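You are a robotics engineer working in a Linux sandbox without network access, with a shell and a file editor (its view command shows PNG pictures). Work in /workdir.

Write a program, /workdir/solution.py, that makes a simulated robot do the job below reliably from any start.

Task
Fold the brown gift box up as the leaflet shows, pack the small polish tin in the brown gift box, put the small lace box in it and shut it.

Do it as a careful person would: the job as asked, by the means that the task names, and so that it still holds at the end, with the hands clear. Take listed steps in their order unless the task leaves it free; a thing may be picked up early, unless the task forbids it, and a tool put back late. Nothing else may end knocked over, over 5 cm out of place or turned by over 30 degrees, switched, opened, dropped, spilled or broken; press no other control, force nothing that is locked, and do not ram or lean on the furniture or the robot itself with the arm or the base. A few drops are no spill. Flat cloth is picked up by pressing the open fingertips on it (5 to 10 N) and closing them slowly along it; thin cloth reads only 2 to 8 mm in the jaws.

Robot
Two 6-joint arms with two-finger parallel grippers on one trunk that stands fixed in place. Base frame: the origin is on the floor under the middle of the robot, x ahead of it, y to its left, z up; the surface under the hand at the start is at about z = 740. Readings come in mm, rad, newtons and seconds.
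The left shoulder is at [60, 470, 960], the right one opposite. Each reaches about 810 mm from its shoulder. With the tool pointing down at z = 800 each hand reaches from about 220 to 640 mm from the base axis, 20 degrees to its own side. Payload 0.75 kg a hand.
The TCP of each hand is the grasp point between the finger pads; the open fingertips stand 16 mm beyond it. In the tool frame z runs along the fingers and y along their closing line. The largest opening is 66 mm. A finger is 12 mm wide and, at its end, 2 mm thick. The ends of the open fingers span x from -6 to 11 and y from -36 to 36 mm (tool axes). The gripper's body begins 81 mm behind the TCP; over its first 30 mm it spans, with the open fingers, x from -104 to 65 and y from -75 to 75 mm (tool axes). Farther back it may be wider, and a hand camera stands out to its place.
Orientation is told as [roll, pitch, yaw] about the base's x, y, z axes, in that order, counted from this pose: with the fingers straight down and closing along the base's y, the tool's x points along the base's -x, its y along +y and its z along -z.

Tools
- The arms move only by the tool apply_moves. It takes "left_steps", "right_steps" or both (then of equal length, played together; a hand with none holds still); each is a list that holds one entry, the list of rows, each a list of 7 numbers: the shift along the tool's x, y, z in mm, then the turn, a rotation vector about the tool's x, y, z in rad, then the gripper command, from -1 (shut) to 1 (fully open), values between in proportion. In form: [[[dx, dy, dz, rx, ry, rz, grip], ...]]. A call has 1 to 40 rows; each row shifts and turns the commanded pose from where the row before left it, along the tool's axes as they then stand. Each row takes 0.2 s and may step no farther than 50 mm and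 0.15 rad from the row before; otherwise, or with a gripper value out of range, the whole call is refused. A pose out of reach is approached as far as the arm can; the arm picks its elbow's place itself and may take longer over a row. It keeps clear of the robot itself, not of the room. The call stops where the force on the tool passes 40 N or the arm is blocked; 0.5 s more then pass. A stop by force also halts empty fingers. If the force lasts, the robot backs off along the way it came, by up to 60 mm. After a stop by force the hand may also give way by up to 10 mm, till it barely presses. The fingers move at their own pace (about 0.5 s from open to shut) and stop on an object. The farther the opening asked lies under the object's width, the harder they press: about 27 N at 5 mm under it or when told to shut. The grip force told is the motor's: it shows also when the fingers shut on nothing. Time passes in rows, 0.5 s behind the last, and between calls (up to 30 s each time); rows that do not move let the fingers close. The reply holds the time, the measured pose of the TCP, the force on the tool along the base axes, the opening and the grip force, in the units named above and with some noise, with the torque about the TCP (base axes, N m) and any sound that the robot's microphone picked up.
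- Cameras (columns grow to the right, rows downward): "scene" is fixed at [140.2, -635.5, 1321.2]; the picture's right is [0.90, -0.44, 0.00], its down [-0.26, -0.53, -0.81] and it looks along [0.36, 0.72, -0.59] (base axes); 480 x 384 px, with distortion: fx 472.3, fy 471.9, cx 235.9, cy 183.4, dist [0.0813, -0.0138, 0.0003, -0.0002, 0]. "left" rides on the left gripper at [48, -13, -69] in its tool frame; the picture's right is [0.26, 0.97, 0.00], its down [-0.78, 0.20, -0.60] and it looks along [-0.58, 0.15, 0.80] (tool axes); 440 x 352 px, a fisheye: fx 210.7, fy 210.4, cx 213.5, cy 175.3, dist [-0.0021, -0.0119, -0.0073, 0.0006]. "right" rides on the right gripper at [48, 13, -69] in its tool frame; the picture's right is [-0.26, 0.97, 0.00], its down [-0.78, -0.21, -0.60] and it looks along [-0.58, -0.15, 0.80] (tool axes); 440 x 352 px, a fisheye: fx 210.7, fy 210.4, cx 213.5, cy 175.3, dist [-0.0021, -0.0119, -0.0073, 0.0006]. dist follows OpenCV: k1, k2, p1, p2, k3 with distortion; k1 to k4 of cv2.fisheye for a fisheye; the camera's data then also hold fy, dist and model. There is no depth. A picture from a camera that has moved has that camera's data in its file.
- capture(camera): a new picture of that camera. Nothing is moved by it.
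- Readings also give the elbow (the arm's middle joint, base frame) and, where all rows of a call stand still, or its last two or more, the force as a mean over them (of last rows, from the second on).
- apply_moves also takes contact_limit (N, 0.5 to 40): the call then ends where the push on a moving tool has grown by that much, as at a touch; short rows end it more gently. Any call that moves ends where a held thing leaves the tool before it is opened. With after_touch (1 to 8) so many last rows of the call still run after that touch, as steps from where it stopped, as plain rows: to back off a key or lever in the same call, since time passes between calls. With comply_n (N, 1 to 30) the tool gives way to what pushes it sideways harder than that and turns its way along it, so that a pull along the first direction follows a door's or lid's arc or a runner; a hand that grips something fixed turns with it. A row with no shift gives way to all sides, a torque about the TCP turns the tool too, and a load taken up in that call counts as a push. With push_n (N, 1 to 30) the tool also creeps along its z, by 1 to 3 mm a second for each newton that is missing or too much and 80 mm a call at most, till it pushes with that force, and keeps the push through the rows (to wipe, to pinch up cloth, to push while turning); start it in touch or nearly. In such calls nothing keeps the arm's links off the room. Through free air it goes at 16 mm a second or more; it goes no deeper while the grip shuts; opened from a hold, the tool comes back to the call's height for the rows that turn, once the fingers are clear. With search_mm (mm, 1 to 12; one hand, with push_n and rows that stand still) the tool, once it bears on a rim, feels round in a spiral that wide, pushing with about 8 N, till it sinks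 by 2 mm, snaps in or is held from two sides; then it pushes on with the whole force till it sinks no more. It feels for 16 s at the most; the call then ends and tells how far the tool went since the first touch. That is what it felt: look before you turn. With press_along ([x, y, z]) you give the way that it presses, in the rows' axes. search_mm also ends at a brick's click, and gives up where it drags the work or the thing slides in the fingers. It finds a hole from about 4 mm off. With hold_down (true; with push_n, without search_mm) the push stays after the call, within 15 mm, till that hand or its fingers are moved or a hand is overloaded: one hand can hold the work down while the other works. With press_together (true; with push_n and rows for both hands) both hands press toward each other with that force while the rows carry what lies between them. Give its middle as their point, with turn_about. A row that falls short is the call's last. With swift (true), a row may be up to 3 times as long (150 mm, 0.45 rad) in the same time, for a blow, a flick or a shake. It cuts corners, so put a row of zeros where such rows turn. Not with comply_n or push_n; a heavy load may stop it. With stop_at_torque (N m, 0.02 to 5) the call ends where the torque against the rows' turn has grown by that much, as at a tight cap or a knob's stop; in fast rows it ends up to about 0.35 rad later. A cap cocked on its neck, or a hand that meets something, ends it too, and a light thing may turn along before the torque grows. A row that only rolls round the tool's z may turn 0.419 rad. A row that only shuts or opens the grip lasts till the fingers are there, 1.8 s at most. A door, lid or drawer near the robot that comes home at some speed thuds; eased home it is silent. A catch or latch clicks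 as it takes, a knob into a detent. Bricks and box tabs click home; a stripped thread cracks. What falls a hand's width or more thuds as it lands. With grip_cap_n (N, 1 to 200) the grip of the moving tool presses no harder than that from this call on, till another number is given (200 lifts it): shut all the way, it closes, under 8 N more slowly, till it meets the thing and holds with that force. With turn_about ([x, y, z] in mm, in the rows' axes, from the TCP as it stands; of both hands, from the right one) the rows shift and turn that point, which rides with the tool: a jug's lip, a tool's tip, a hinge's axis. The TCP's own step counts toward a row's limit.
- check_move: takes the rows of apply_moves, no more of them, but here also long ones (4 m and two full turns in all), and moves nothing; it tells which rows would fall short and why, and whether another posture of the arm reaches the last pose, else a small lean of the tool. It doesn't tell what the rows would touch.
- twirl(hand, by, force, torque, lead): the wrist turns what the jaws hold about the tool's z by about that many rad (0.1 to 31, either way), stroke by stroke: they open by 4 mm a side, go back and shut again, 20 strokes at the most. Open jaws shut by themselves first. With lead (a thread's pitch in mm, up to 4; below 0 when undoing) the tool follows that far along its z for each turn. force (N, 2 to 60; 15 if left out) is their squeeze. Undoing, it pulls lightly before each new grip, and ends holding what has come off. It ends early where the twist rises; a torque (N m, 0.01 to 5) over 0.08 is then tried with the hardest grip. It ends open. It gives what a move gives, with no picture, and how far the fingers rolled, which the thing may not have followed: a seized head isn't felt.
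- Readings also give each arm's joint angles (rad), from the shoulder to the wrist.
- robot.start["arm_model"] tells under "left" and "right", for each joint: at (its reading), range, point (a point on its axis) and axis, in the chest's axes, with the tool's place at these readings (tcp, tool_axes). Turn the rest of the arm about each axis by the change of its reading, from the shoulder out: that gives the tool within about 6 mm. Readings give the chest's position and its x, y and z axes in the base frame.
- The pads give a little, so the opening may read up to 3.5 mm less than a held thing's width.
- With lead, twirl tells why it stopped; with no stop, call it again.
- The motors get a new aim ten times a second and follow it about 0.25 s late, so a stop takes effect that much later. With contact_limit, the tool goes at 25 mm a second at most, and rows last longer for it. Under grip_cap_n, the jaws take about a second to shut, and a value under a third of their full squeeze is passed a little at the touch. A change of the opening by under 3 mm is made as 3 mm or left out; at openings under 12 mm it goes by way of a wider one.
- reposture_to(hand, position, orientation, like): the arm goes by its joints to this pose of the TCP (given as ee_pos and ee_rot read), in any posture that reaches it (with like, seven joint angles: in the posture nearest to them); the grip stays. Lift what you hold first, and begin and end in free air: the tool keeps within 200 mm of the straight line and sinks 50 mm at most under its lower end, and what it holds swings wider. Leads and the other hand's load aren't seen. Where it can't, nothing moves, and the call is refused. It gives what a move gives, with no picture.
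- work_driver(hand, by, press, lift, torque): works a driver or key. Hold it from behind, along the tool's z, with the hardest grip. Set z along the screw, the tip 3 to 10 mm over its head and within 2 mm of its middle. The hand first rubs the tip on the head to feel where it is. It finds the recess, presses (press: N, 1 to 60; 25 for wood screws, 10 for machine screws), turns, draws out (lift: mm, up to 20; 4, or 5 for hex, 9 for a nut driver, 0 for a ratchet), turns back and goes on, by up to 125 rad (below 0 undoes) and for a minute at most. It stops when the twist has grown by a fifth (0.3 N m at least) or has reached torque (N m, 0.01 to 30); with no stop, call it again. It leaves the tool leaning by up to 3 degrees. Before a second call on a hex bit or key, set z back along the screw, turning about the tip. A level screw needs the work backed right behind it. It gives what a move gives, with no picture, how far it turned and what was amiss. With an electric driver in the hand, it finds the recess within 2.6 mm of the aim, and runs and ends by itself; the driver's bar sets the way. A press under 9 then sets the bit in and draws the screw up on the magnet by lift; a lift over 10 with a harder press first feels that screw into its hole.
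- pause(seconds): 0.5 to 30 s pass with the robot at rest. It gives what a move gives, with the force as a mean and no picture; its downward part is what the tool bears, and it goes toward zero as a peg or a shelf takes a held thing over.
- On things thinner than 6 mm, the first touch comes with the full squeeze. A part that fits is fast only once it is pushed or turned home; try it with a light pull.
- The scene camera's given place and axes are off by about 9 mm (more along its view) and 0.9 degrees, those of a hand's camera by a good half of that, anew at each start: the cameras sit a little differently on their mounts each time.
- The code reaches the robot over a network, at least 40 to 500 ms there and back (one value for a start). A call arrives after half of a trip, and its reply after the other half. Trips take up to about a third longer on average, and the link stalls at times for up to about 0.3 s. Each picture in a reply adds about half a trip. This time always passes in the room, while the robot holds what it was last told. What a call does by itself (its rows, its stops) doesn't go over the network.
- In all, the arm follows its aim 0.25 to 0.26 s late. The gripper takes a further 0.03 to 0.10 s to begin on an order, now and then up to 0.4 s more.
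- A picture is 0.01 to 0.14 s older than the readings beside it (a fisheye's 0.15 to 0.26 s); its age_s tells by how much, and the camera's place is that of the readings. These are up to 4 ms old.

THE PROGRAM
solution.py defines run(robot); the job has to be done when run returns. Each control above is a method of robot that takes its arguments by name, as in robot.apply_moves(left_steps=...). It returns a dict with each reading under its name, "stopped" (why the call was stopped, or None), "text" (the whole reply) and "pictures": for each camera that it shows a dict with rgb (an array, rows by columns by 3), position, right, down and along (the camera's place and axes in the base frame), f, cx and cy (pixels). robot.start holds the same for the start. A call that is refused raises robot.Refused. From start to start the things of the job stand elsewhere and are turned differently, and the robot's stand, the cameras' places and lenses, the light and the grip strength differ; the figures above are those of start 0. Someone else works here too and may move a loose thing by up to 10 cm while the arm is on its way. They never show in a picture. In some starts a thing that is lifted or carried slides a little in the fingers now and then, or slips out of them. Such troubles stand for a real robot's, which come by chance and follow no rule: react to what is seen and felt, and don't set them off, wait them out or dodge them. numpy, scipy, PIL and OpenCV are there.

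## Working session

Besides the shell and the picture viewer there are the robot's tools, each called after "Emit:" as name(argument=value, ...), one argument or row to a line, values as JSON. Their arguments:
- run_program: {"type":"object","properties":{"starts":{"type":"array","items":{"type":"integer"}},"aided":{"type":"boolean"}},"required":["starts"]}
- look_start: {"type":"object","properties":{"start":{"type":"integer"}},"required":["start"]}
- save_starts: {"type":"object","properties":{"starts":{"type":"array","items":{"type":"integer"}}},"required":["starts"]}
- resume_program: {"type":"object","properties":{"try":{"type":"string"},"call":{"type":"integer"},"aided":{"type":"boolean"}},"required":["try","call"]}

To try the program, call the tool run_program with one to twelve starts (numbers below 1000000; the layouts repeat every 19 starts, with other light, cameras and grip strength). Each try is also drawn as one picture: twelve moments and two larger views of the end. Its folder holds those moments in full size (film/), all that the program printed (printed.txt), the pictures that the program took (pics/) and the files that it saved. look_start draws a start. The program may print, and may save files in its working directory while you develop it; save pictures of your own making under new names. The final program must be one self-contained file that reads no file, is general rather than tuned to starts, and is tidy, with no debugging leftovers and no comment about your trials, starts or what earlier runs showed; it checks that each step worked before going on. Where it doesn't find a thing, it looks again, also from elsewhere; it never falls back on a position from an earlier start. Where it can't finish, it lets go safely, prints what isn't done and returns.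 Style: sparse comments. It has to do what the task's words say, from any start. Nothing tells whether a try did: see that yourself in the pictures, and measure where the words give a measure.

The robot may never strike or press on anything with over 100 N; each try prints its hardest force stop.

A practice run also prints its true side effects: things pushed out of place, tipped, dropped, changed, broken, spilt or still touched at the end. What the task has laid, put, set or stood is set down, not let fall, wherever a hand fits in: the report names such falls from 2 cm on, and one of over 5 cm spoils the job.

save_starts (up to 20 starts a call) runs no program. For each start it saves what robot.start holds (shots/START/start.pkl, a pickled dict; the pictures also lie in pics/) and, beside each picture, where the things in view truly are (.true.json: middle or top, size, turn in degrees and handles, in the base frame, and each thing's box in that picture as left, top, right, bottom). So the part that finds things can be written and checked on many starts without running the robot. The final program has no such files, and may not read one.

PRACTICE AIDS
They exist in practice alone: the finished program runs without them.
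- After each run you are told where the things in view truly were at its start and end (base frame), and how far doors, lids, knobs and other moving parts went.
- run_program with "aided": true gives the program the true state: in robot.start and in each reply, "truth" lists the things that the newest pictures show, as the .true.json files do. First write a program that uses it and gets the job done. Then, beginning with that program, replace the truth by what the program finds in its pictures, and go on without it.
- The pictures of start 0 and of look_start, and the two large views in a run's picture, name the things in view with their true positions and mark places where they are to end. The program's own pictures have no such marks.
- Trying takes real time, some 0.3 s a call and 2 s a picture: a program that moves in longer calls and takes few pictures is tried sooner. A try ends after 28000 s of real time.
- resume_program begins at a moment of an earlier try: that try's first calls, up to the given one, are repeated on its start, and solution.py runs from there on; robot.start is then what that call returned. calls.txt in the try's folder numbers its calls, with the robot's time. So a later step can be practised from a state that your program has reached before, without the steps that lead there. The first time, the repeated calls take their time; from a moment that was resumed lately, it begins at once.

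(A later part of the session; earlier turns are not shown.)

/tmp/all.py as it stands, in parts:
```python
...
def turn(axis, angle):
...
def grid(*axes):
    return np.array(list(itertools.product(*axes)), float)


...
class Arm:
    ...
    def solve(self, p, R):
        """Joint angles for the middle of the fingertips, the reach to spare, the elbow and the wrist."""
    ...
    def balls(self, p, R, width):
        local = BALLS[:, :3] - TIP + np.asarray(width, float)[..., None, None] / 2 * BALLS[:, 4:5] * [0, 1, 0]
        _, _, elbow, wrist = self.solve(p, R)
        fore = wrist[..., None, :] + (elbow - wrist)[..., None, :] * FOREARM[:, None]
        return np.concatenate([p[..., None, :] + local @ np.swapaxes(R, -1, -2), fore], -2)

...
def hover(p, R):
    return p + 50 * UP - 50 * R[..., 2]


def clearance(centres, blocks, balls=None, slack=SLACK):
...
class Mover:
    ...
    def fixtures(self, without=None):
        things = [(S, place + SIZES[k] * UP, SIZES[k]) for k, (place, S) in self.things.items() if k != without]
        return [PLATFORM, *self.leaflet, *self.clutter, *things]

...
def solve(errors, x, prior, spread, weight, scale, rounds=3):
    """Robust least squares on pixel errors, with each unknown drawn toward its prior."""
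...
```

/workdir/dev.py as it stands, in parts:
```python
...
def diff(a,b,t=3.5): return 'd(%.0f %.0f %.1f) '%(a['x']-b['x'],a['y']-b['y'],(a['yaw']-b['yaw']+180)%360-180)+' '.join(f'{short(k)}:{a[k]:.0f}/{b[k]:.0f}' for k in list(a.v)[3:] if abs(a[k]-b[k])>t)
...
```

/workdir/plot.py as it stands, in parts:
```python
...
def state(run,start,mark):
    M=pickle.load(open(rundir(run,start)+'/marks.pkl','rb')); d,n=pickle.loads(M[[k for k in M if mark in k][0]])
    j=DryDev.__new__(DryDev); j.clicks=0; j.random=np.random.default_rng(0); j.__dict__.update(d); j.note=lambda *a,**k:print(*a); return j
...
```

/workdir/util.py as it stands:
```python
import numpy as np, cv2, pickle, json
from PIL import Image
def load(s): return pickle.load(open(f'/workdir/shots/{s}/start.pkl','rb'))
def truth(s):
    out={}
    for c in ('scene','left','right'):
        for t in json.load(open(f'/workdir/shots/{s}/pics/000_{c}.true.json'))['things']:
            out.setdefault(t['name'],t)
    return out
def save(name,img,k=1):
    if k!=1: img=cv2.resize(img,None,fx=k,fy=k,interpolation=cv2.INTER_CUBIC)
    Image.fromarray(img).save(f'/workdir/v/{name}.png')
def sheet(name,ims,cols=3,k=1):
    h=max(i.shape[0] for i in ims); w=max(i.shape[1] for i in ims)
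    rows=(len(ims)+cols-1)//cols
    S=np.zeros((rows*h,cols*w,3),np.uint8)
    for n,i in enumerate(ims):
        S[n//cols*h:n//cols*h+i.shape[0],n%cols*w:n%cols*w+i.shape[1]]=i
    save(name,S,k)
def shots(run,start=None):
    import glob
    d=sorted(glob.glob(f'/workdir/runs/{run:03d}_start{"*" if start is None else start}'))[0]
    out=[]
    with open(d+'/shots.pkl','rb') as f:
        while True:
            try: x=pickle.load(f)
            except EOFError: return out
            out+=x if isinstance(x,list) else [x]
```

```bash
cd /workdir; cat > t4.py <<'EOF'
from plot import *
j=state(72,130,'raising the lid'); self=j; azimuth=270; distance=100; arm=j.arm['right']
axes = self.box.axes() @ turn(2, rad(azimuth))
c = np.r_[grid([0], range(-40, 41, 10), (0, 180), (WIDE, 44)), grid(range(0, 360, 30), (20, 30, 40), range(0, 360, 90), [0])]
Rs = axes @ aim(c[:, 0], c[:, 1], 0, c[:, 2])
ahead, low = axes[:, 0], 5 * abs(Rs[:, 2, :1]) + 2 * abs(Rs[:, 2, 1:2])
p = self.box.at([*PUSHED_EDGES[azimuth], 0]) - 5 * ahead + low * UP
print(p[0])
ways = np.stack([hover(p - 12 * ahead, Rs), p - 12 * ahead + 15 * UP, p - 12 * ahead, p + distance / 2 * ahead, p + distance * ahead, hover(p + (distance - 8) * ahead, Rs)], 1)
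q,spare,_,wrist=arm.solve(ways,Rs[:,None]); span=norm(wrist-arm.shoulder,axis=-1)[:,1:5].min(1)
room=clearance(arm.balls(ways,Rs[:,None],np.broadcast_to(c[:,3:],ways.shape[:2])),j.fixtures())
for i in np.argsort(-np.minimum(np.minimum(spare.min(1),span-295),room.min(1)*3))[:14]: print(c[i],spare[i].round(),span[i].round(),room[i].round(),abs(np.diff(q[i],axis=0)).max().round(1))
EOF
python3 t4.py; sort -k3,3n runs/07[25]_*/forces.txt | awk '$8=="lift_lid"||$8=="push"||$8=="feel_table"' | awk '$2=="right" && $3<420{b=int($3/15)*15; n[b]++; if($7>m[b])m[b]=$7; s[b]+=$7} END{for(b in n)print b,n[b],m[b],s[b]/n[b]}' | sort -n
```

```text
[ 204.2 -367.9  743.2]
[180.  40. 180.   0.] [252. 213. 197. 170. 144. 157.] 308.0 [36.  8.  8.  9.  9. 97.] 0.3
[180.  40. 270.   0.] [253. 214. 198. 172. 145. 159.] 306.0 [ 35.   8.   8.  17.  17. 105.] 0.3
[150.  40. 180.   0.] [262. 218. 202. 177. 152. 173.] 296.0 [43. 11.  9.  9.  9. 97.] 0.3
[150.  40.  90.   0.] [260. 219. 202. 177. 152. 174.] 295.0 [ 42.   9.   9.  17.  17. 105.] 0.3
[150.  40. 270.   0.] [258. 219. 203. 178. 154. 176.] 293.0 [ 42.   9.   9.  17.  17. 105.] 0.3
[180.  40.  90.   0.] [253. 214. 198. 172. 145. 159.] 306.0 [ 35.  -1.  -1.  17.  17. 105.] 0.3
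[  0. -40.   0.  44.] [252. 213. 197. 170. 144. 157.] 308.0 [24. -4. -4.  9.  9. 97.] 0.3
[150.  40.   0.   0.] [  4. -11. -15.   2.  15.  28.] 291.0 [ 43.  11.  11.  19.  19. 107.] 0.3
[180.  30. 180.   0.] [239. 185. 169. 205. 178. 191.] 276.0 [ 28.   3.  -6.  21.  21. 114.] 0.3
[  0. -30.   0.  44.] [239. 185. 169. 205. 178. 191.] 276.0 [ 17.  -6.  -6.  21.  21. 103.] 0.3
[180.  30. 270.   0.] [236. 183. 167. 206. 180. 194.] 273.0 [ 28.  -0.  -1.  19.  19. 113.] 0.3
[  0. -40.   0.  66.] [252. 213. 197. 170. 144. 157.] 308.0 [ 18. -10. -10.   9.   9.  97.] 0.3
[150.  30. 180.   0.] [225. 174. 158. 199. 185. 205.] 265.0 [ 35.   8.   2.  21.  21. 114.] 0.3
[120.  40. 180.   0.] [221. 191. 180. 192. 171. 216.] 264.0 [38.  9.  9.  9.  9. 72.] 0.3
300 6 29.1 13.1167
315 4 17.7 13.15
330 13 30.0 16.6
345 19 28.6 15.2316
360 4 26.2 17.525
375 1 16.8 16.8
390 5 23.1 15.96
405 1 9.8 9.8
```

```bash
cd /workdir; ls; wc -l src/*.py; cat /tmp/d122.txt | tail -20; ps aux | grep python | head
```

```text
__pycache__
build.py
cam.py
dev.py
dry.py
dry_mock.py
dryfrom.py
e1.py
ed.py
fit4.pkl
flat.py
kin.py
mk.py
old
pics
plot.py
runs
scan.py
shots
show.py
shutlog.sh
solution.py
src
st2.py
start0
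study.log
study.py
study8.pkl
summ.py
t.py
t1.py
t2.py
t3.py
t4.py
t9.py
t_16.py
t_map.py
t_map2.py
t_roll.py
t_shut.py
tuckdata.py
util.py
v
vt.py
   159 src/a_geom.py
   120 src/b_arm.py
   211 src/c_move.py
   650 src/d_see.py
   598 src/e_fold.py
   131 src/f_pack.py
   310 src/g_job.py
  2179 total
99 shift right [463. -68. 135.] 1.8 | 
106 do crease right 2.4 | 
== folding up the right side call 128 t=0 cpu=24
128 do crease left 1.6 | 
== making room for the ears call 150 t=0 cpu=33
== folding in the right front ear call 150 t=0 cpu=33
150 do fold_ear left 2.0 | 
== folding in the left back ear call 163 t=0 cpu=35
163 do fold_ear right 1.3 | 
== folding in the left front ear call 176 t=0 cpu=36
176 search 101 [482. -98.  94.] 7.8 | 
176 shift right [482. -98.  94.] 0.3 | 
183 do fold_ear right 2.3 | 
== folding in the right back ear call 196 t=0 cpu=40
196 search 2 [483. -48. 191.] 6.5 | 
196 shift right [483. -48. 191.] 0.8 | 
204 do fold_ear right 0.9 | 
== folding up the front wall call 217 t=0 cpu=41
217 do crease left 1.2 | 
== rolling the inner wall over call 236 t=0 cpu=46
agent     6803  0.0  0.0   7696  3168 ?        S    14:57   0:00 timeout 560 python3 dryfrom.py 72 122
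agent     6876  0.0  0.0   4320  2648 ?        S    14:59   0:00 grep python
```

```bash
cd /workdir; cat src/a_geom.py src/b_arm.py
```

```text
"""Folds the gift box, packs the tin and the lace box, and shuts it. Lengths in mm, forces in N."""
import contextlib
import itertools
import re

import cv2
import numpy as np
from scipy.spatial.transform import Rotation

rad, deg, norm = np.radians, np.degrees, np.linalg.norm
HANDS = ('left', 'right')
OTHER = {'left': 'right', 'right': 'left'}
UP = np.array([0., 0, 1])
DOWN = np.diag([-1., 1, -1])
TABLE = 740.


class Trouble(Exception):
    """A step can't be done as things stand."""


class Blocked(Trouble):
    """No pose or way was found; nothing has moved."""


class Short(Trouble):
    """An arm fell short of its goal, with no force on it."""


def turn(axis, angle):
    angle = np.asarray(angle, float)
    i, j = (axis + 1) % 3, (axis + 2) % 3
    R = np.zeros(angle.shape + (3, 3))
    R[..., axis, axis] = 1
    R[..., i, i] = R[..., j, j] = np.cos(angle)
    R[..., j, i] = np.sin(angle)
    R[..., i, j] = -np.sin(angle)
    return R


def from_vec(v):
    return cv2.Rodrigues(np.array(v, float))[0]


def to_vec(R):
    return Rotation.from_matrix(R).as_rotvec()


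def unit(v):
    return np.asarray(v, float) / norm(v)


def wrap(a):
    return (a + np.pi) % (2 * np.pi) - np.pi


def grid(*axes):
    return np.array(list(itertools.product(*axes)), float)


def aim(azimuth, tilt, lean=0., spin=0.):
    """Tool axes for fingers tilted toward an azimuth and leaning across it, in degrees."""
    return turn(2, rad(azimuth)) @ turn(1, -rad(tilt)) @ turn(0, rad(lean)) @ DOWN @ turn(2, rad(spin))


def block(low, high, R=np.eye(3), origin=(0, 0, 0)):
    low, high = np.array(low, float), np.array(high, float)
    return R, R @ (low + high) / 2 + origin, (high - low) / 2


def distance_to(blocks, points):
    d = np.full(points.shape[:-1], 999.)
    for R, middle, half in blocks:
        e = np.abs((points - middle) @ R) - half
        d = np.minimum(d, norm(np.maximum(e, 0), axis=-1) + np.minimum(e.max(-1), 0))
    return d


# The blank as it lies flat: front wall toward -y, lid toward +y.
CARD = 2.8
LID_CREASE = 114.4


def mirrored(half):
    return half + [(-x, y) for x, y in half[::-1]]


def make_panels():
    """name: (parent, a point of the crease, outward azimuth, outline)"""
    panels = {
        'base': (None, (0, 0), 90, mirrored([(86.6, -66.6), (86.6, 66.6)])),
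        'front wall': ('base', (0, -66.6), -90, mirrored([(86.6, -66.6), (86.6, -114.7)])),
        'wall top': ('front wall', (0, -114.7), -90, mirrored([(83, -114.7), (83, -121.3)])),
        'inner wall': ('wall top', (0, -121.3), -90, mirrored([(82.5, -121.3), (80, -167)])),
        'back wall': ('base', (0, 66.6), 90, mirrored([(86.6, 66.6), (86.6, LID_CREASE)])),
        'lid': ('back wall', (0, LID_CREASE), 90, mirrored([(82.1, LID_CREASE), (82.1, 237.3)])),
        'lid flap': ('lid', (0, 237.3), 90, mirrored([(77, 237.3), (66, 277)]))}
    for name, s in (('right', 1), ('left', -1)):
        def flip(points):
            return [(s * x, y) for x, y in points]
        side = name + ' side'
        panels[side] = ('base', (s * 86.6, 0), 90 - 90 * s, flip([(86.6, -63), (134.3, -63), (134.3, 63), (86.6, 63)]))
        panels[name + ' front ear'] = (side, (s * 111, -63), -90, flip(
            [(89.5, -63), (89.5, -123), (123, -123), (132.5, -105), (132.5, -63)]))
        panels[name + ' back ear'] = (side, (s * 111, 63), 90, flip(
            [(89.5, 63), (89.5, 118), (122, 118), (132.5, 99.5), (132.5, 63)]))
        panels[name + ' lid wing'] = ('lid', (s * 82.1, 189), 90 - 90 * s, flip(
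            [(82.1, 119), (88, 121), (100, 129), (111, 142), (121.5, 164), (121.5, 215), (82.1, 229.5)]))
    return {k: (parent, np.array([*at, 0.]), turn(2, rad(out - 90)), np.c_[np.array(line, float), np.zeros(len(line))])
            for k, (parent, at, out, line) in panels.items()}


PANELS = make_panels()
CREASES = [k for k in PANELS if k != 'base']


def length_of(name):
    _, at, axes, line = PANELS[name]
    return ((line - at) @ axes[:, 1]).max()


class Box:
    """Place on the table, rock about the lid's crease, and the creases' angles in degrees."""

    def __init__(self, x, y, yaw):
        self.v = dict(x=x, y=y, yaw=yaw, z=0., rock=0., roll=0., **{k: 0. for k in CREASES})

    def __getitem__(self, key):
        return self.v[key]

    def but(self, changes):
        box = Box(0, 0, 0)
        box.v = {**self.v, **changes}
        return box

    def axes(self):
        return turn(2, rad(self['yaw']))

    def at(self, point):
        """A point given in the frame of the blank lying flat, z from the table."""
        return np.asarray(point, float) @ self.axes().T + [self['x'], self['y'], TABLE]

    def frames(self):
        R = self.axes() @ turn(0, -rad(self['rock'])) @ turn(1, rad(self['roll']))
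        frames = {'base': (R, self.at([0, LID_CREASE, CARD / 2 + self['z']]) - R[:, 1] * LID_CREASE)}
        for name in CREASES:
            parent, at, axes, _ = PANELS[name]
            Rp, tp = frames[parent]
            R = Rp @ axes @ turn(0, rad(self[name])) @ axes.T
            frames[name] = R, tp + Rp @ at - R @ at
        return frames

    def on(self, name, point):
        R, t = self.frames()[name]
        return np.asarray(point, float) @ R.T + t

    def blocks(self, without=()):
        return [block(PANELS[k][3].min(0) - UP * CARD / 2, PANELS[k][3].max(0) + UP * CARD / 2, R, t)
                for k, (R, t) in self.frames().items() if k not in without]


TIP = np.array([3., 0, 16])
WIDE = 66.
UPPER, FORE, HAND = np.array([60., 0, 300]), 300., 200.
FLANGE = turn(1, -np.pi / 2) @ DOWN
STIFFNESS = np.array([130, 275, 230, 30, 37, 15.])
PLATFORM = block((-300, -700, 600), (183, 700, 843))

# Balls that cover a hand: x, y, z, radius, share of the half opening in y, and slack where it has to come close.
BALLS = np.array(
    [(x, s * y, z, r, s, slack) for s in (1, -1) for x, y, z, r, slack in (
        (3, 2, 10, 4, 22), (-2, 5, -1, 6, 12), (8, 5, -1, 6, 12), (-6, 8.5, -15, 8, 6), (10, 8.5, -15, 8, 6),
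        (-10, 14, -35, 11, 0), (13, 14, -35, 11, 0), (-17, 17, -56, 12, 0), (19, 17, -56, 12, 0))]
    + [(0, y, -84, 20, 0, 0) for y in (-57, -28, 0, 28, 57)]
    + [(48, 13, -76, 16, 0, 0), (48, -13, -76, 16, 0, 0), (28, 0, -100, 20, 0, 0), (-78, 0, -100, 31, 0, 0),
       (-45, 0, -108, 22, 0, 0), (0, 0, -122, 38, 0, 0), (0, 0, -165, 32, 0, 0), (0, 0, -200, 36, 0, 0)], float)
FOREARM = np.array([.2, .4, .6])
RADII = np.r_[BALLS[:, 3], 32 + 0 * FOREARM]
SLACK = np.r_[BALLS[:, 5], 0 * FOREARM]


class Arm:
    """One arm's kinematics, and commands that make up for its soft, sticking joints."""

    def __init__(self, start, hand):
        self.hand = hand
        model = start['arm_model'][hand]
        self.shoulder = np.array(model['point'][1]) + [0, 0, round(start['chest position'][2], -1)]
        self.limits = np.delete(np.array(model['range']), 2, 0)
        self.offset = np.zeros(6)
        self.lag = np.array([[-2.5, 5.5, 0, -3, -3, -2], [2.5, 47.5, 11, 2, 5, 2]]) / 1000
        self.sense = np.zeros(6, int)
        self.read(start)
        self.width = WIDE
        self.settle()

    def read(self, reply):
        R = Rotation.from_euler('xyz', reply[self.hand + '_ee_rot']).as_matrix() @ DOWN
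        self.q = self.solve(reply[self.hand + '_ee_pos'] + R @ TIP, R)[0]
        self.opening = reply[self.hand + '_opening']

    def settle(self):
        """The command is the measured pose again, as after a stop."""
        self.wanted, self.sent, self.force = self.q.copy(), self.pose(self.q), np.zeros(3)

    def links(self, q):
        waist = turn(2, -q[0])
        elbow = self.shoulder + waist @ turn(1, q[1]) @ UPPER
        fore = waist @ turn(1, q[1] + q[2] - np.pi / 2)
        wrist = elbow + FORE * fore[:, 0]
        rolled = fore @ turn(0, -q[3])
        R = rolled @ turn(1, q[4]) @ turn(0, -q[5]) @ FLANGE
        axes = np.array([-UP, waist[:, 1], waist[:, 1], -fore[:, 0], rolled[:, 1], -R[:, 2]])
        return wrist + R @ (TIP + HAND * UP), R, axes, np.array([self.shoulder] * 2 + [elbow] + [wrist] * 3)

    def pose(self, q):
        return self.links(q)[:2]

    def tip(self):
        return self.pose(self.q + self.offset)

    def goal(self):
        return self.pose(self.wanted + self.offset)

    def astray(self):
        return self.tip()[0] - self.goal()[0]

    def solve(self, p, R):
        """Joint angles for the middle of the fingertips, the reach to spare, the elbow and the wrist."""
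        wrist = p - R @ (TIP + HAND * UP)
        d = wrist - self.shoulder
        r, z, upper = np.hypot(d[..., 0], d[..., 1]), d[..., 2], norm(UPPER)
        span = np.hypot(r, z)
        a = np.arctan2(r, z) - np.arccos(np.clip((upper ** 2 + span ** 2 - FORE ** 2) / (2 * upper * span), -1, 1))
        b = np.arctan2(r - upper * np.sin(a), z - upper * np.cos(a))
        heading = np.arctan2(d[..., 1], d[..., 0])
        M = np.swapaxes(turn(2, heading) @ turn(1, b - np.pi / 2), -1, -2) @ R @ FLANGE.T
        lift = a - np.arctan2(UPPER[0], UPPER[2])
        q = np.stack([-heading, lift, b - lift, -np.arctan2(M[..., 1, 0], -M[..., 2, 0]),
                      np.arccos(np.clip(M[..., 0, 0], -1, 1)), -np.arctan2(M[..., 0, 1], M[..., 0, 2])], -1)
        room = np.minimum(q - self.offset - self.limits[:, 0], self.limits[:, 1] - q + self.offset).min(-1)
        spare = np.minimum(np.minimum(600 - span, (room - .03) * 300), (q[..., 4] - .3) * 300)
        elbow = self.shoulder + upper * np.stack([np.sin(a) * np.cos(heading), np.sin(a) * np.sin(heading), np.cos(a)], -1)
        return q, spare, elbow, wrist

    def balls(self, p, R, width):
        local = BALLS[:, :3] - TIP + np.asarray(width, float)[..., None, None] / 2 * BALLS[:, 4:5] * [0, 1, 0]
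        _, _, elbow, wrist = self.solve(p, R)
        fore = wrist[..., None, :] + (elbow - wrist)[..., None, :] * FOREARM[:, None]
        return np.concatenate([p[..., None, :] + local @ np.swapaxes(R, -1, -2), fore], -2)

    def trailing(self, q):
        p, R, axes, at = self.links(q)
        masses = ((.8, (at[1] + at[2]) / 2), (.9, (at[2] + at[3]) / 2), (.9, p - 146 * R[:, 2]))
        load = sum(m * axes[1] @ np.cross(c - at[1], -9.81e-3 * UP) for m, c in masses)
        lag = self.lag[self.sense, np.arange(6)]
        lag[1] += (load - 8.7) * (.0015, .0043)[self.sense[1]]
        return lag

    def row(self, q, width, force):
        p, _, axes, at = self.links(q + self.offset)
        give = np.cross(axes, p - at) / 1000 / STIFFNESS[:, None]
        load, more = give @ force, give @ (force - self.force)
        step = q - self.wanted + .3 * more * (load * more > 0)
        self.sense = np.where(abs(step) > 2e-4, step < 0, self.sense).astype(int)
        self.wanted, self.width, self.force = q, width, force
        command = np.clip(q - self.trailing(q) + load, self.limits[:, 0] + .004, self.limits[:, 1] - .004)
        (p0, R0), (p1, R1) = self.sent, self.pose(command)
        shift, spin = R0.T @ (p1 - R1 @ TIP - p0) + TIP, to_vec(R0.T @ R1)
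        share = min(1, 48 / (norm(shift) + 1e-9), .145 / (norm(spin) + 1e-9))
        R1 = R0 @ from_vec(spin * share)
        self.sent = p0 + R0 @ (shift * share - TIP) + R1 @ TIP, R1
        return [*map(float, shift * share), *map(float, spin * share), float(np.clip(2 * width / WIDE - 1, -1, 1))]

    def learn(self):
        error = self.wanted - self.q
        short = (error < 0) == self.sense
        self.lag[self.sense, np.arange(6)] -= np.clip(error, -.02, .02) * np.where(short, .8, .7)
        return np.where(short | (abs(error) < .0015), self.wanted, self.q)
```

```bash
cd /workdir; cat src/c_move.py
```

```text
SIZES = {'tin': np.array([26, 26, 9.5]), 'lace box': np.array([37.5, 21, 9])}


def to(p=None, R=None, width=None, force=None):
    """A waypoint of the fingertips' middle; what is left out stays as it is."""
    return p, R, width, force


def hover(p, R):
    return p + 50 * UP - 50 * R[..., 2]


def clearance(centres, blocks, balls=None, slack=SLACK):
    low = [middle[2] + abs(R[2]) @ half < TABLE + 9 for R, middle, half in blocks]
    d = np.minimum(distance_to(itertools.compress(blocks, low), centres), centres[..., 2] - TABLE) + slack
    d = np.minimum(d, distance_to([b for b, flat in zip(blocks, low) if not flat], centres))
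    if balls is not None:
        points = balls.reshape(-1, 3).astype(np.float32)
        radii = np.resize(RADII, len(points)).astype(np.float32)
        flat = centres.reshape(-1, 3).astype(np.float32)
        near = [np.sqrt(np.maximum((c * c).sum(1)[:, None] - 2 * c @ points.T + (points * points).sum(1), 0)) - radii
                for c in np.array_split(flat, 1 + len(flat) // 4000)]
        d = np.minimum(d, np.concatenate([n.min(1) for n in near]).reshape(d.shape) - 4)
    return (d - RADII).min(-1)


class Mover:
    def __init__(self, robot):
        self.robot = robot
        self.arm = {h: Arm(robot.start, h) for h in HANDS}
        self.leaflet, self.clutter, self.things, self.rims = [], [], {}, []
        self.margin, self.clicks = 55, 0

    def fixtures(self, without=None):
        things = [(S, place + SIZES[k] * UP, SIZES[k]) for k, (place, S) in self.things.items() if k != without]
        return [PLATFORM, *self.leaflet, *self.clutter, *things]

    def heard(self, reply):
        for arm in self.arm.values():
            arm.read(reply)
        self.clicks += reply['text'].count('click')
        return reply

    def send(self, ways, persist=0, **options):
        """Plays each hand's list of joint angles, opening and push.

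        A finger that parts from the card may be taken for a loss: persist tells how often to go on then."""
        for first in range(0, max(map(len, ways.values())), 40):
            steps = {h + '_steps': [[self.arm[h].row(*d) for d in way[first:first + 40]]] for h, way in ways.items()}
            reply = self.heard(self.robot.apply_moves(**steps, **options))
            if reply['stopped'] or 'out of reach' in reply['text']:
                for h in HANDS if reply['stopped'] else ways:
                    self.arm[h].settle()
                row = re.search(r'row (\d+).*held thing', reply['stopped'] or '')
                if not (row and persist):
                    raise Trouble(reply['stopped']) if reply['stopped'] else Short('the arm fell short')
                self.note('persist', row[1])  # dev
                rest = {h: way[first + int(row[1]) - 1:] for h, way in ways.items()}
                for h, way in rest.items():
                    self.arm[h].wanted, _, self.arm[h].force = way[0]
                return self.send(rest, persist - 1, **options)

    def grip(self, hand, width, rows=3, **options):
        self.move({hand: to(width=width)}, 40, rest=rows - 1, **options)

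    def move(self, paths, step=20., rest=0, exact=False, **options):
        """Straight lines through each hand's waypoints; step is the length of a row."""
        paths = {h: w if isinstance(w, list) else [w] for h, w in paths.items()}
        now = {h: (*self.arm[h].goal(), self.arm[h].width, self.arm[h].force) for h in paths}
        dense = {h: [] for h in paths}
        for i in range(max(map(len, paths.values()))):
            then = {h: [a if b is None else np.array(b, float) for a, b in zip(now[h], w[min(i, len(w) - 1)])]
                    for h, w in paths.items()}
            n = int(np.ceil(max(max(norm(then[h][0] - now[h][0]) / step, norm(then[h][3] - now[h][3]) / 4, 1e-3,
                                    norm(to_vec(now[h][1].T @ then[h][1])) / min(.1, step / 100),
                                    abs(then[h][2] - now[h][2]) / (2 * step)) for h in paths)))
            for h in paths:
                (p0, R0, w0, f0), (p1, R1, w1, f1) = now[h], then[h]
                spin = to_vec(R0.T @ R1)
                for t in np.arange(1, n + 1) / n:
                    q, spare = self.arm[h].solve(p0 + (p1 - p0) * t, R0 @ from_vec(spin * t))[:2]
                    if spare < -8:
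                        raise Trouble(f'out of the {h} arm\'s reach')
                    dense[h].append((q - self.arm[h].offset, w0 + (w1 - w0) * t, f0 + (f1 - f0) * t))
            now = then
        self.send({h: way + way[-1:] * rest for h, way in dense.items()}, **options)
        if exact:
            self.trim(paths)

    def trim(self, hands):
        """In free air: takes out what the tips are off."""
        for _ in range(2):
            rows = {}
            for h in hands:
                arm = self.arm[h]
                if norm(arm.astray()) > 1.2:
                    q, arm.wanted = arm.wanted, arm.learn()
                    rows[h] = [(q, arm.width, arm.force)]
            if rows:
                self.send(rows)

    def pause(self, seconds):
        self.heard(self.robot.pause(seconds=seconds))

    def balls_of(self, hand):
        arm = self.arm[hand]
        return arm.balls(*arm.goal(), arm.width)

    def choose(self, hand, ways, Rs, width, liking, blocks, balls=None, without=None, jump=2.7, span=0):
        """Of the ways (each with its tool axes), the one with most reach and room to spare.

        A folded arm is too stiff to press gently: span is the least distance of the wrist from the shoulder."""
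        arm = self.arm[hand]
        Rs = Rs[:, None] if Rs.ndim == 3 else Rs
        width = np.broadcast_to(width, ways.shape[:2])
        q, spare, _, wrist = arm.solve(ways, Rs)
        if span:
            spare = np.where(ways[..., 2] < TABLE + 20, np.minimum(spare, norm(wrist - arm.shoulder, axis=-1) - span), spare)
        spare = np.where((abs(np.diff(q, axis=1)) < jump).all((1, 2)), spare.min(1), -1)
        cost = liking + 3 * np.exp(-np.maximum(spare, 0) / 12)
        order = [i for i in np.argsort(cost) if spare[i] > 0 and cost[i] < np.inf]
        best, least = None, np.inf
        for first in range(0, len(order), 100):
            some = np.array(order[first:first + 100])
            if cost[some[0]] >= least:
                break
            room = clearance(arm.balls(ways[some], Rs[some], width[some]), blocks + self.fixtures(without), balls).min(1)
            total = np.where(room > 0, cost[some] + 4 * np.exp(-np.maximum(room, 0) / 7), np.inf)
            if total.min() < least:
                best, least = some[total.argmin()], total.min()
        if best is None:
            raise Blocked(f'no clear pose for the {hand} hand')
        return best, least

    def travel(self, hand, p, R, width, blocks, rest=0, ask=True):
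        """By the joints from one pose in free air to another, over the top if need be."""
        arm = self.arm[hand]
        ends = [arm.goal(), (p, R)]
        other, best = self.balls_of(OTHER[hand]), None
        for lift, back in ((0, 0), (40, 0), (80, 20), (40, 80), (140, 50), (100, 150), (200, 150), (40, 220)):
            between = [(a + lift * UP + back * unit((arm.shoulder - a) * [1, 1, 0]), A) for a, A in ends]
            solved = [arm.solve(*pose) for pose in [ends[0], *between, ends[1]]]
            if min(s[1] for s in solved[1:]) < -8:
                continue
            way = [solved[0][0]]
            for (a, *_), (b, *_) in zip(solved, solved[1:]):
                n = int(np.ceil(max(abs(b - a)[:3].max() / .06, abs(b - a)[3:].sum() / .13)))
                way += [a + (b - a) * (i + 1) / n for i in range(n)]
            poses = [np.array(x) for x in zip(*map(arm.pose, way))]
            room = clearance(arm.balls(*poses, max(width, arm.width)), blocks + self.fixtures(), other, 0)
            want = np.minimum(self.margin, np.minimum(room[0] + 4 * np.arange(len(way)), room[-1] + 4 * np.arange(len(way))[::-1]))
            risk = (want - room).max()
            if room.min() > min(-6, room[0] - 2) and (best is None or risk < best[0] - 3):
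                best = risk, way
                if risk < 1:
                    break
        if best is None:
            if not (ask and self.arm[OTHER[hand]].goal()[0][2] > TABLE + 135 and self.stand_by(OTHER[hand], blocks)):
                raise Blocked(f'no clear way for the {hand} hand')
            return self.travel(hand, p, R, width, blocks, rest, False)
        self.send({hand: [(q - arm.offset, width, np.zeros(3)) for q in best[1][1:] + best[1][-1:] * max(rest, len(best[1]) < 2)]})

    def stand_by(self, hand, blocks):
        """A hand that is idle high above the table goes over to its own side."""
        arm = self.arm[hand]
        if arm.goal()[0][2] > TABLE + 115:
            self.travel(hand, arm.shoulder * [1, .8, 1] + [290, 0, 60], aim(0, 10), arm.width, blocks, ask=False)
            return True

    def make_way(self, hand, places, axes, width, blocks):
        """The idle hand stands by if this one's poses would come near it."""
        swept = self.arm[hand].balls(np.array(places), np.array(axes), width)
        if clearance(swept, [], self.balls_of(OTHER[hand]), 99).min() < 20:
            self.stand_by(OTHER[hand], blocks)

    def rise(self, *hands):
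        paths = {}
        for hand in hands:
            p, R = self.arm[hand].goal()
            paths[hand] = [to(force=np.zeros(3)), to(p + 50 * UP), to(hover(p, R))]
        self.move(paths, 12)

    def retreat(self, first, wedged=None):
        """After a move that went wrong: lets go and draws the hands out, upward unless wedged under a panel."""
        for hand in (first, OTHER[first]):
            arm = self.arm[hand]
            for _ in range(3):
                with contextlib.suppress(Trouble):
                    if arm.opening > 1.5:
                        self.grip(hand, min(WIDE, arm.opening + 12), 4, grip_cap_n=200)
                    p, R = arm.goal()
                    back = -50 * R[:, 2] * (hand == wedged)
                    way = p + np.array([back, back + max(0, TABLE + 130 - p[2]) * UP])
                    if arm.solve(way, R)[1].min() > -5:
                        self.move({hand: [to(w, force=np.zeros(3)) for w in way]}, 8)
                    else:
                        self.send({hand: [(arm.wanted - [0, .02 * k, 0, 0, 0, 0], arm.width, np.zeros(3)) for k in range(12)]})
                    break
        for hand in HANDS:
            self.anchor(hand)

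    def anchor(self, hand):
        """Ties the command to a known pose again; the hand is in free air."""
        arm = self.arm[hand]
        arm.wanted = arm.q.copy()
        p, R = arm.sent = arm.pose(arm.q - arm.trailing(arm.q))
        angles = Rotation.from_matrix(R @ DOWN).as_euler('xyz')
        with contextlib.suppress(self.robot.Refused):
            self.heard(self.robot.reposture_to(hand=hand, position=list(map(float, p - R @ TIP)), orientation=list(map(float, angles))))
```

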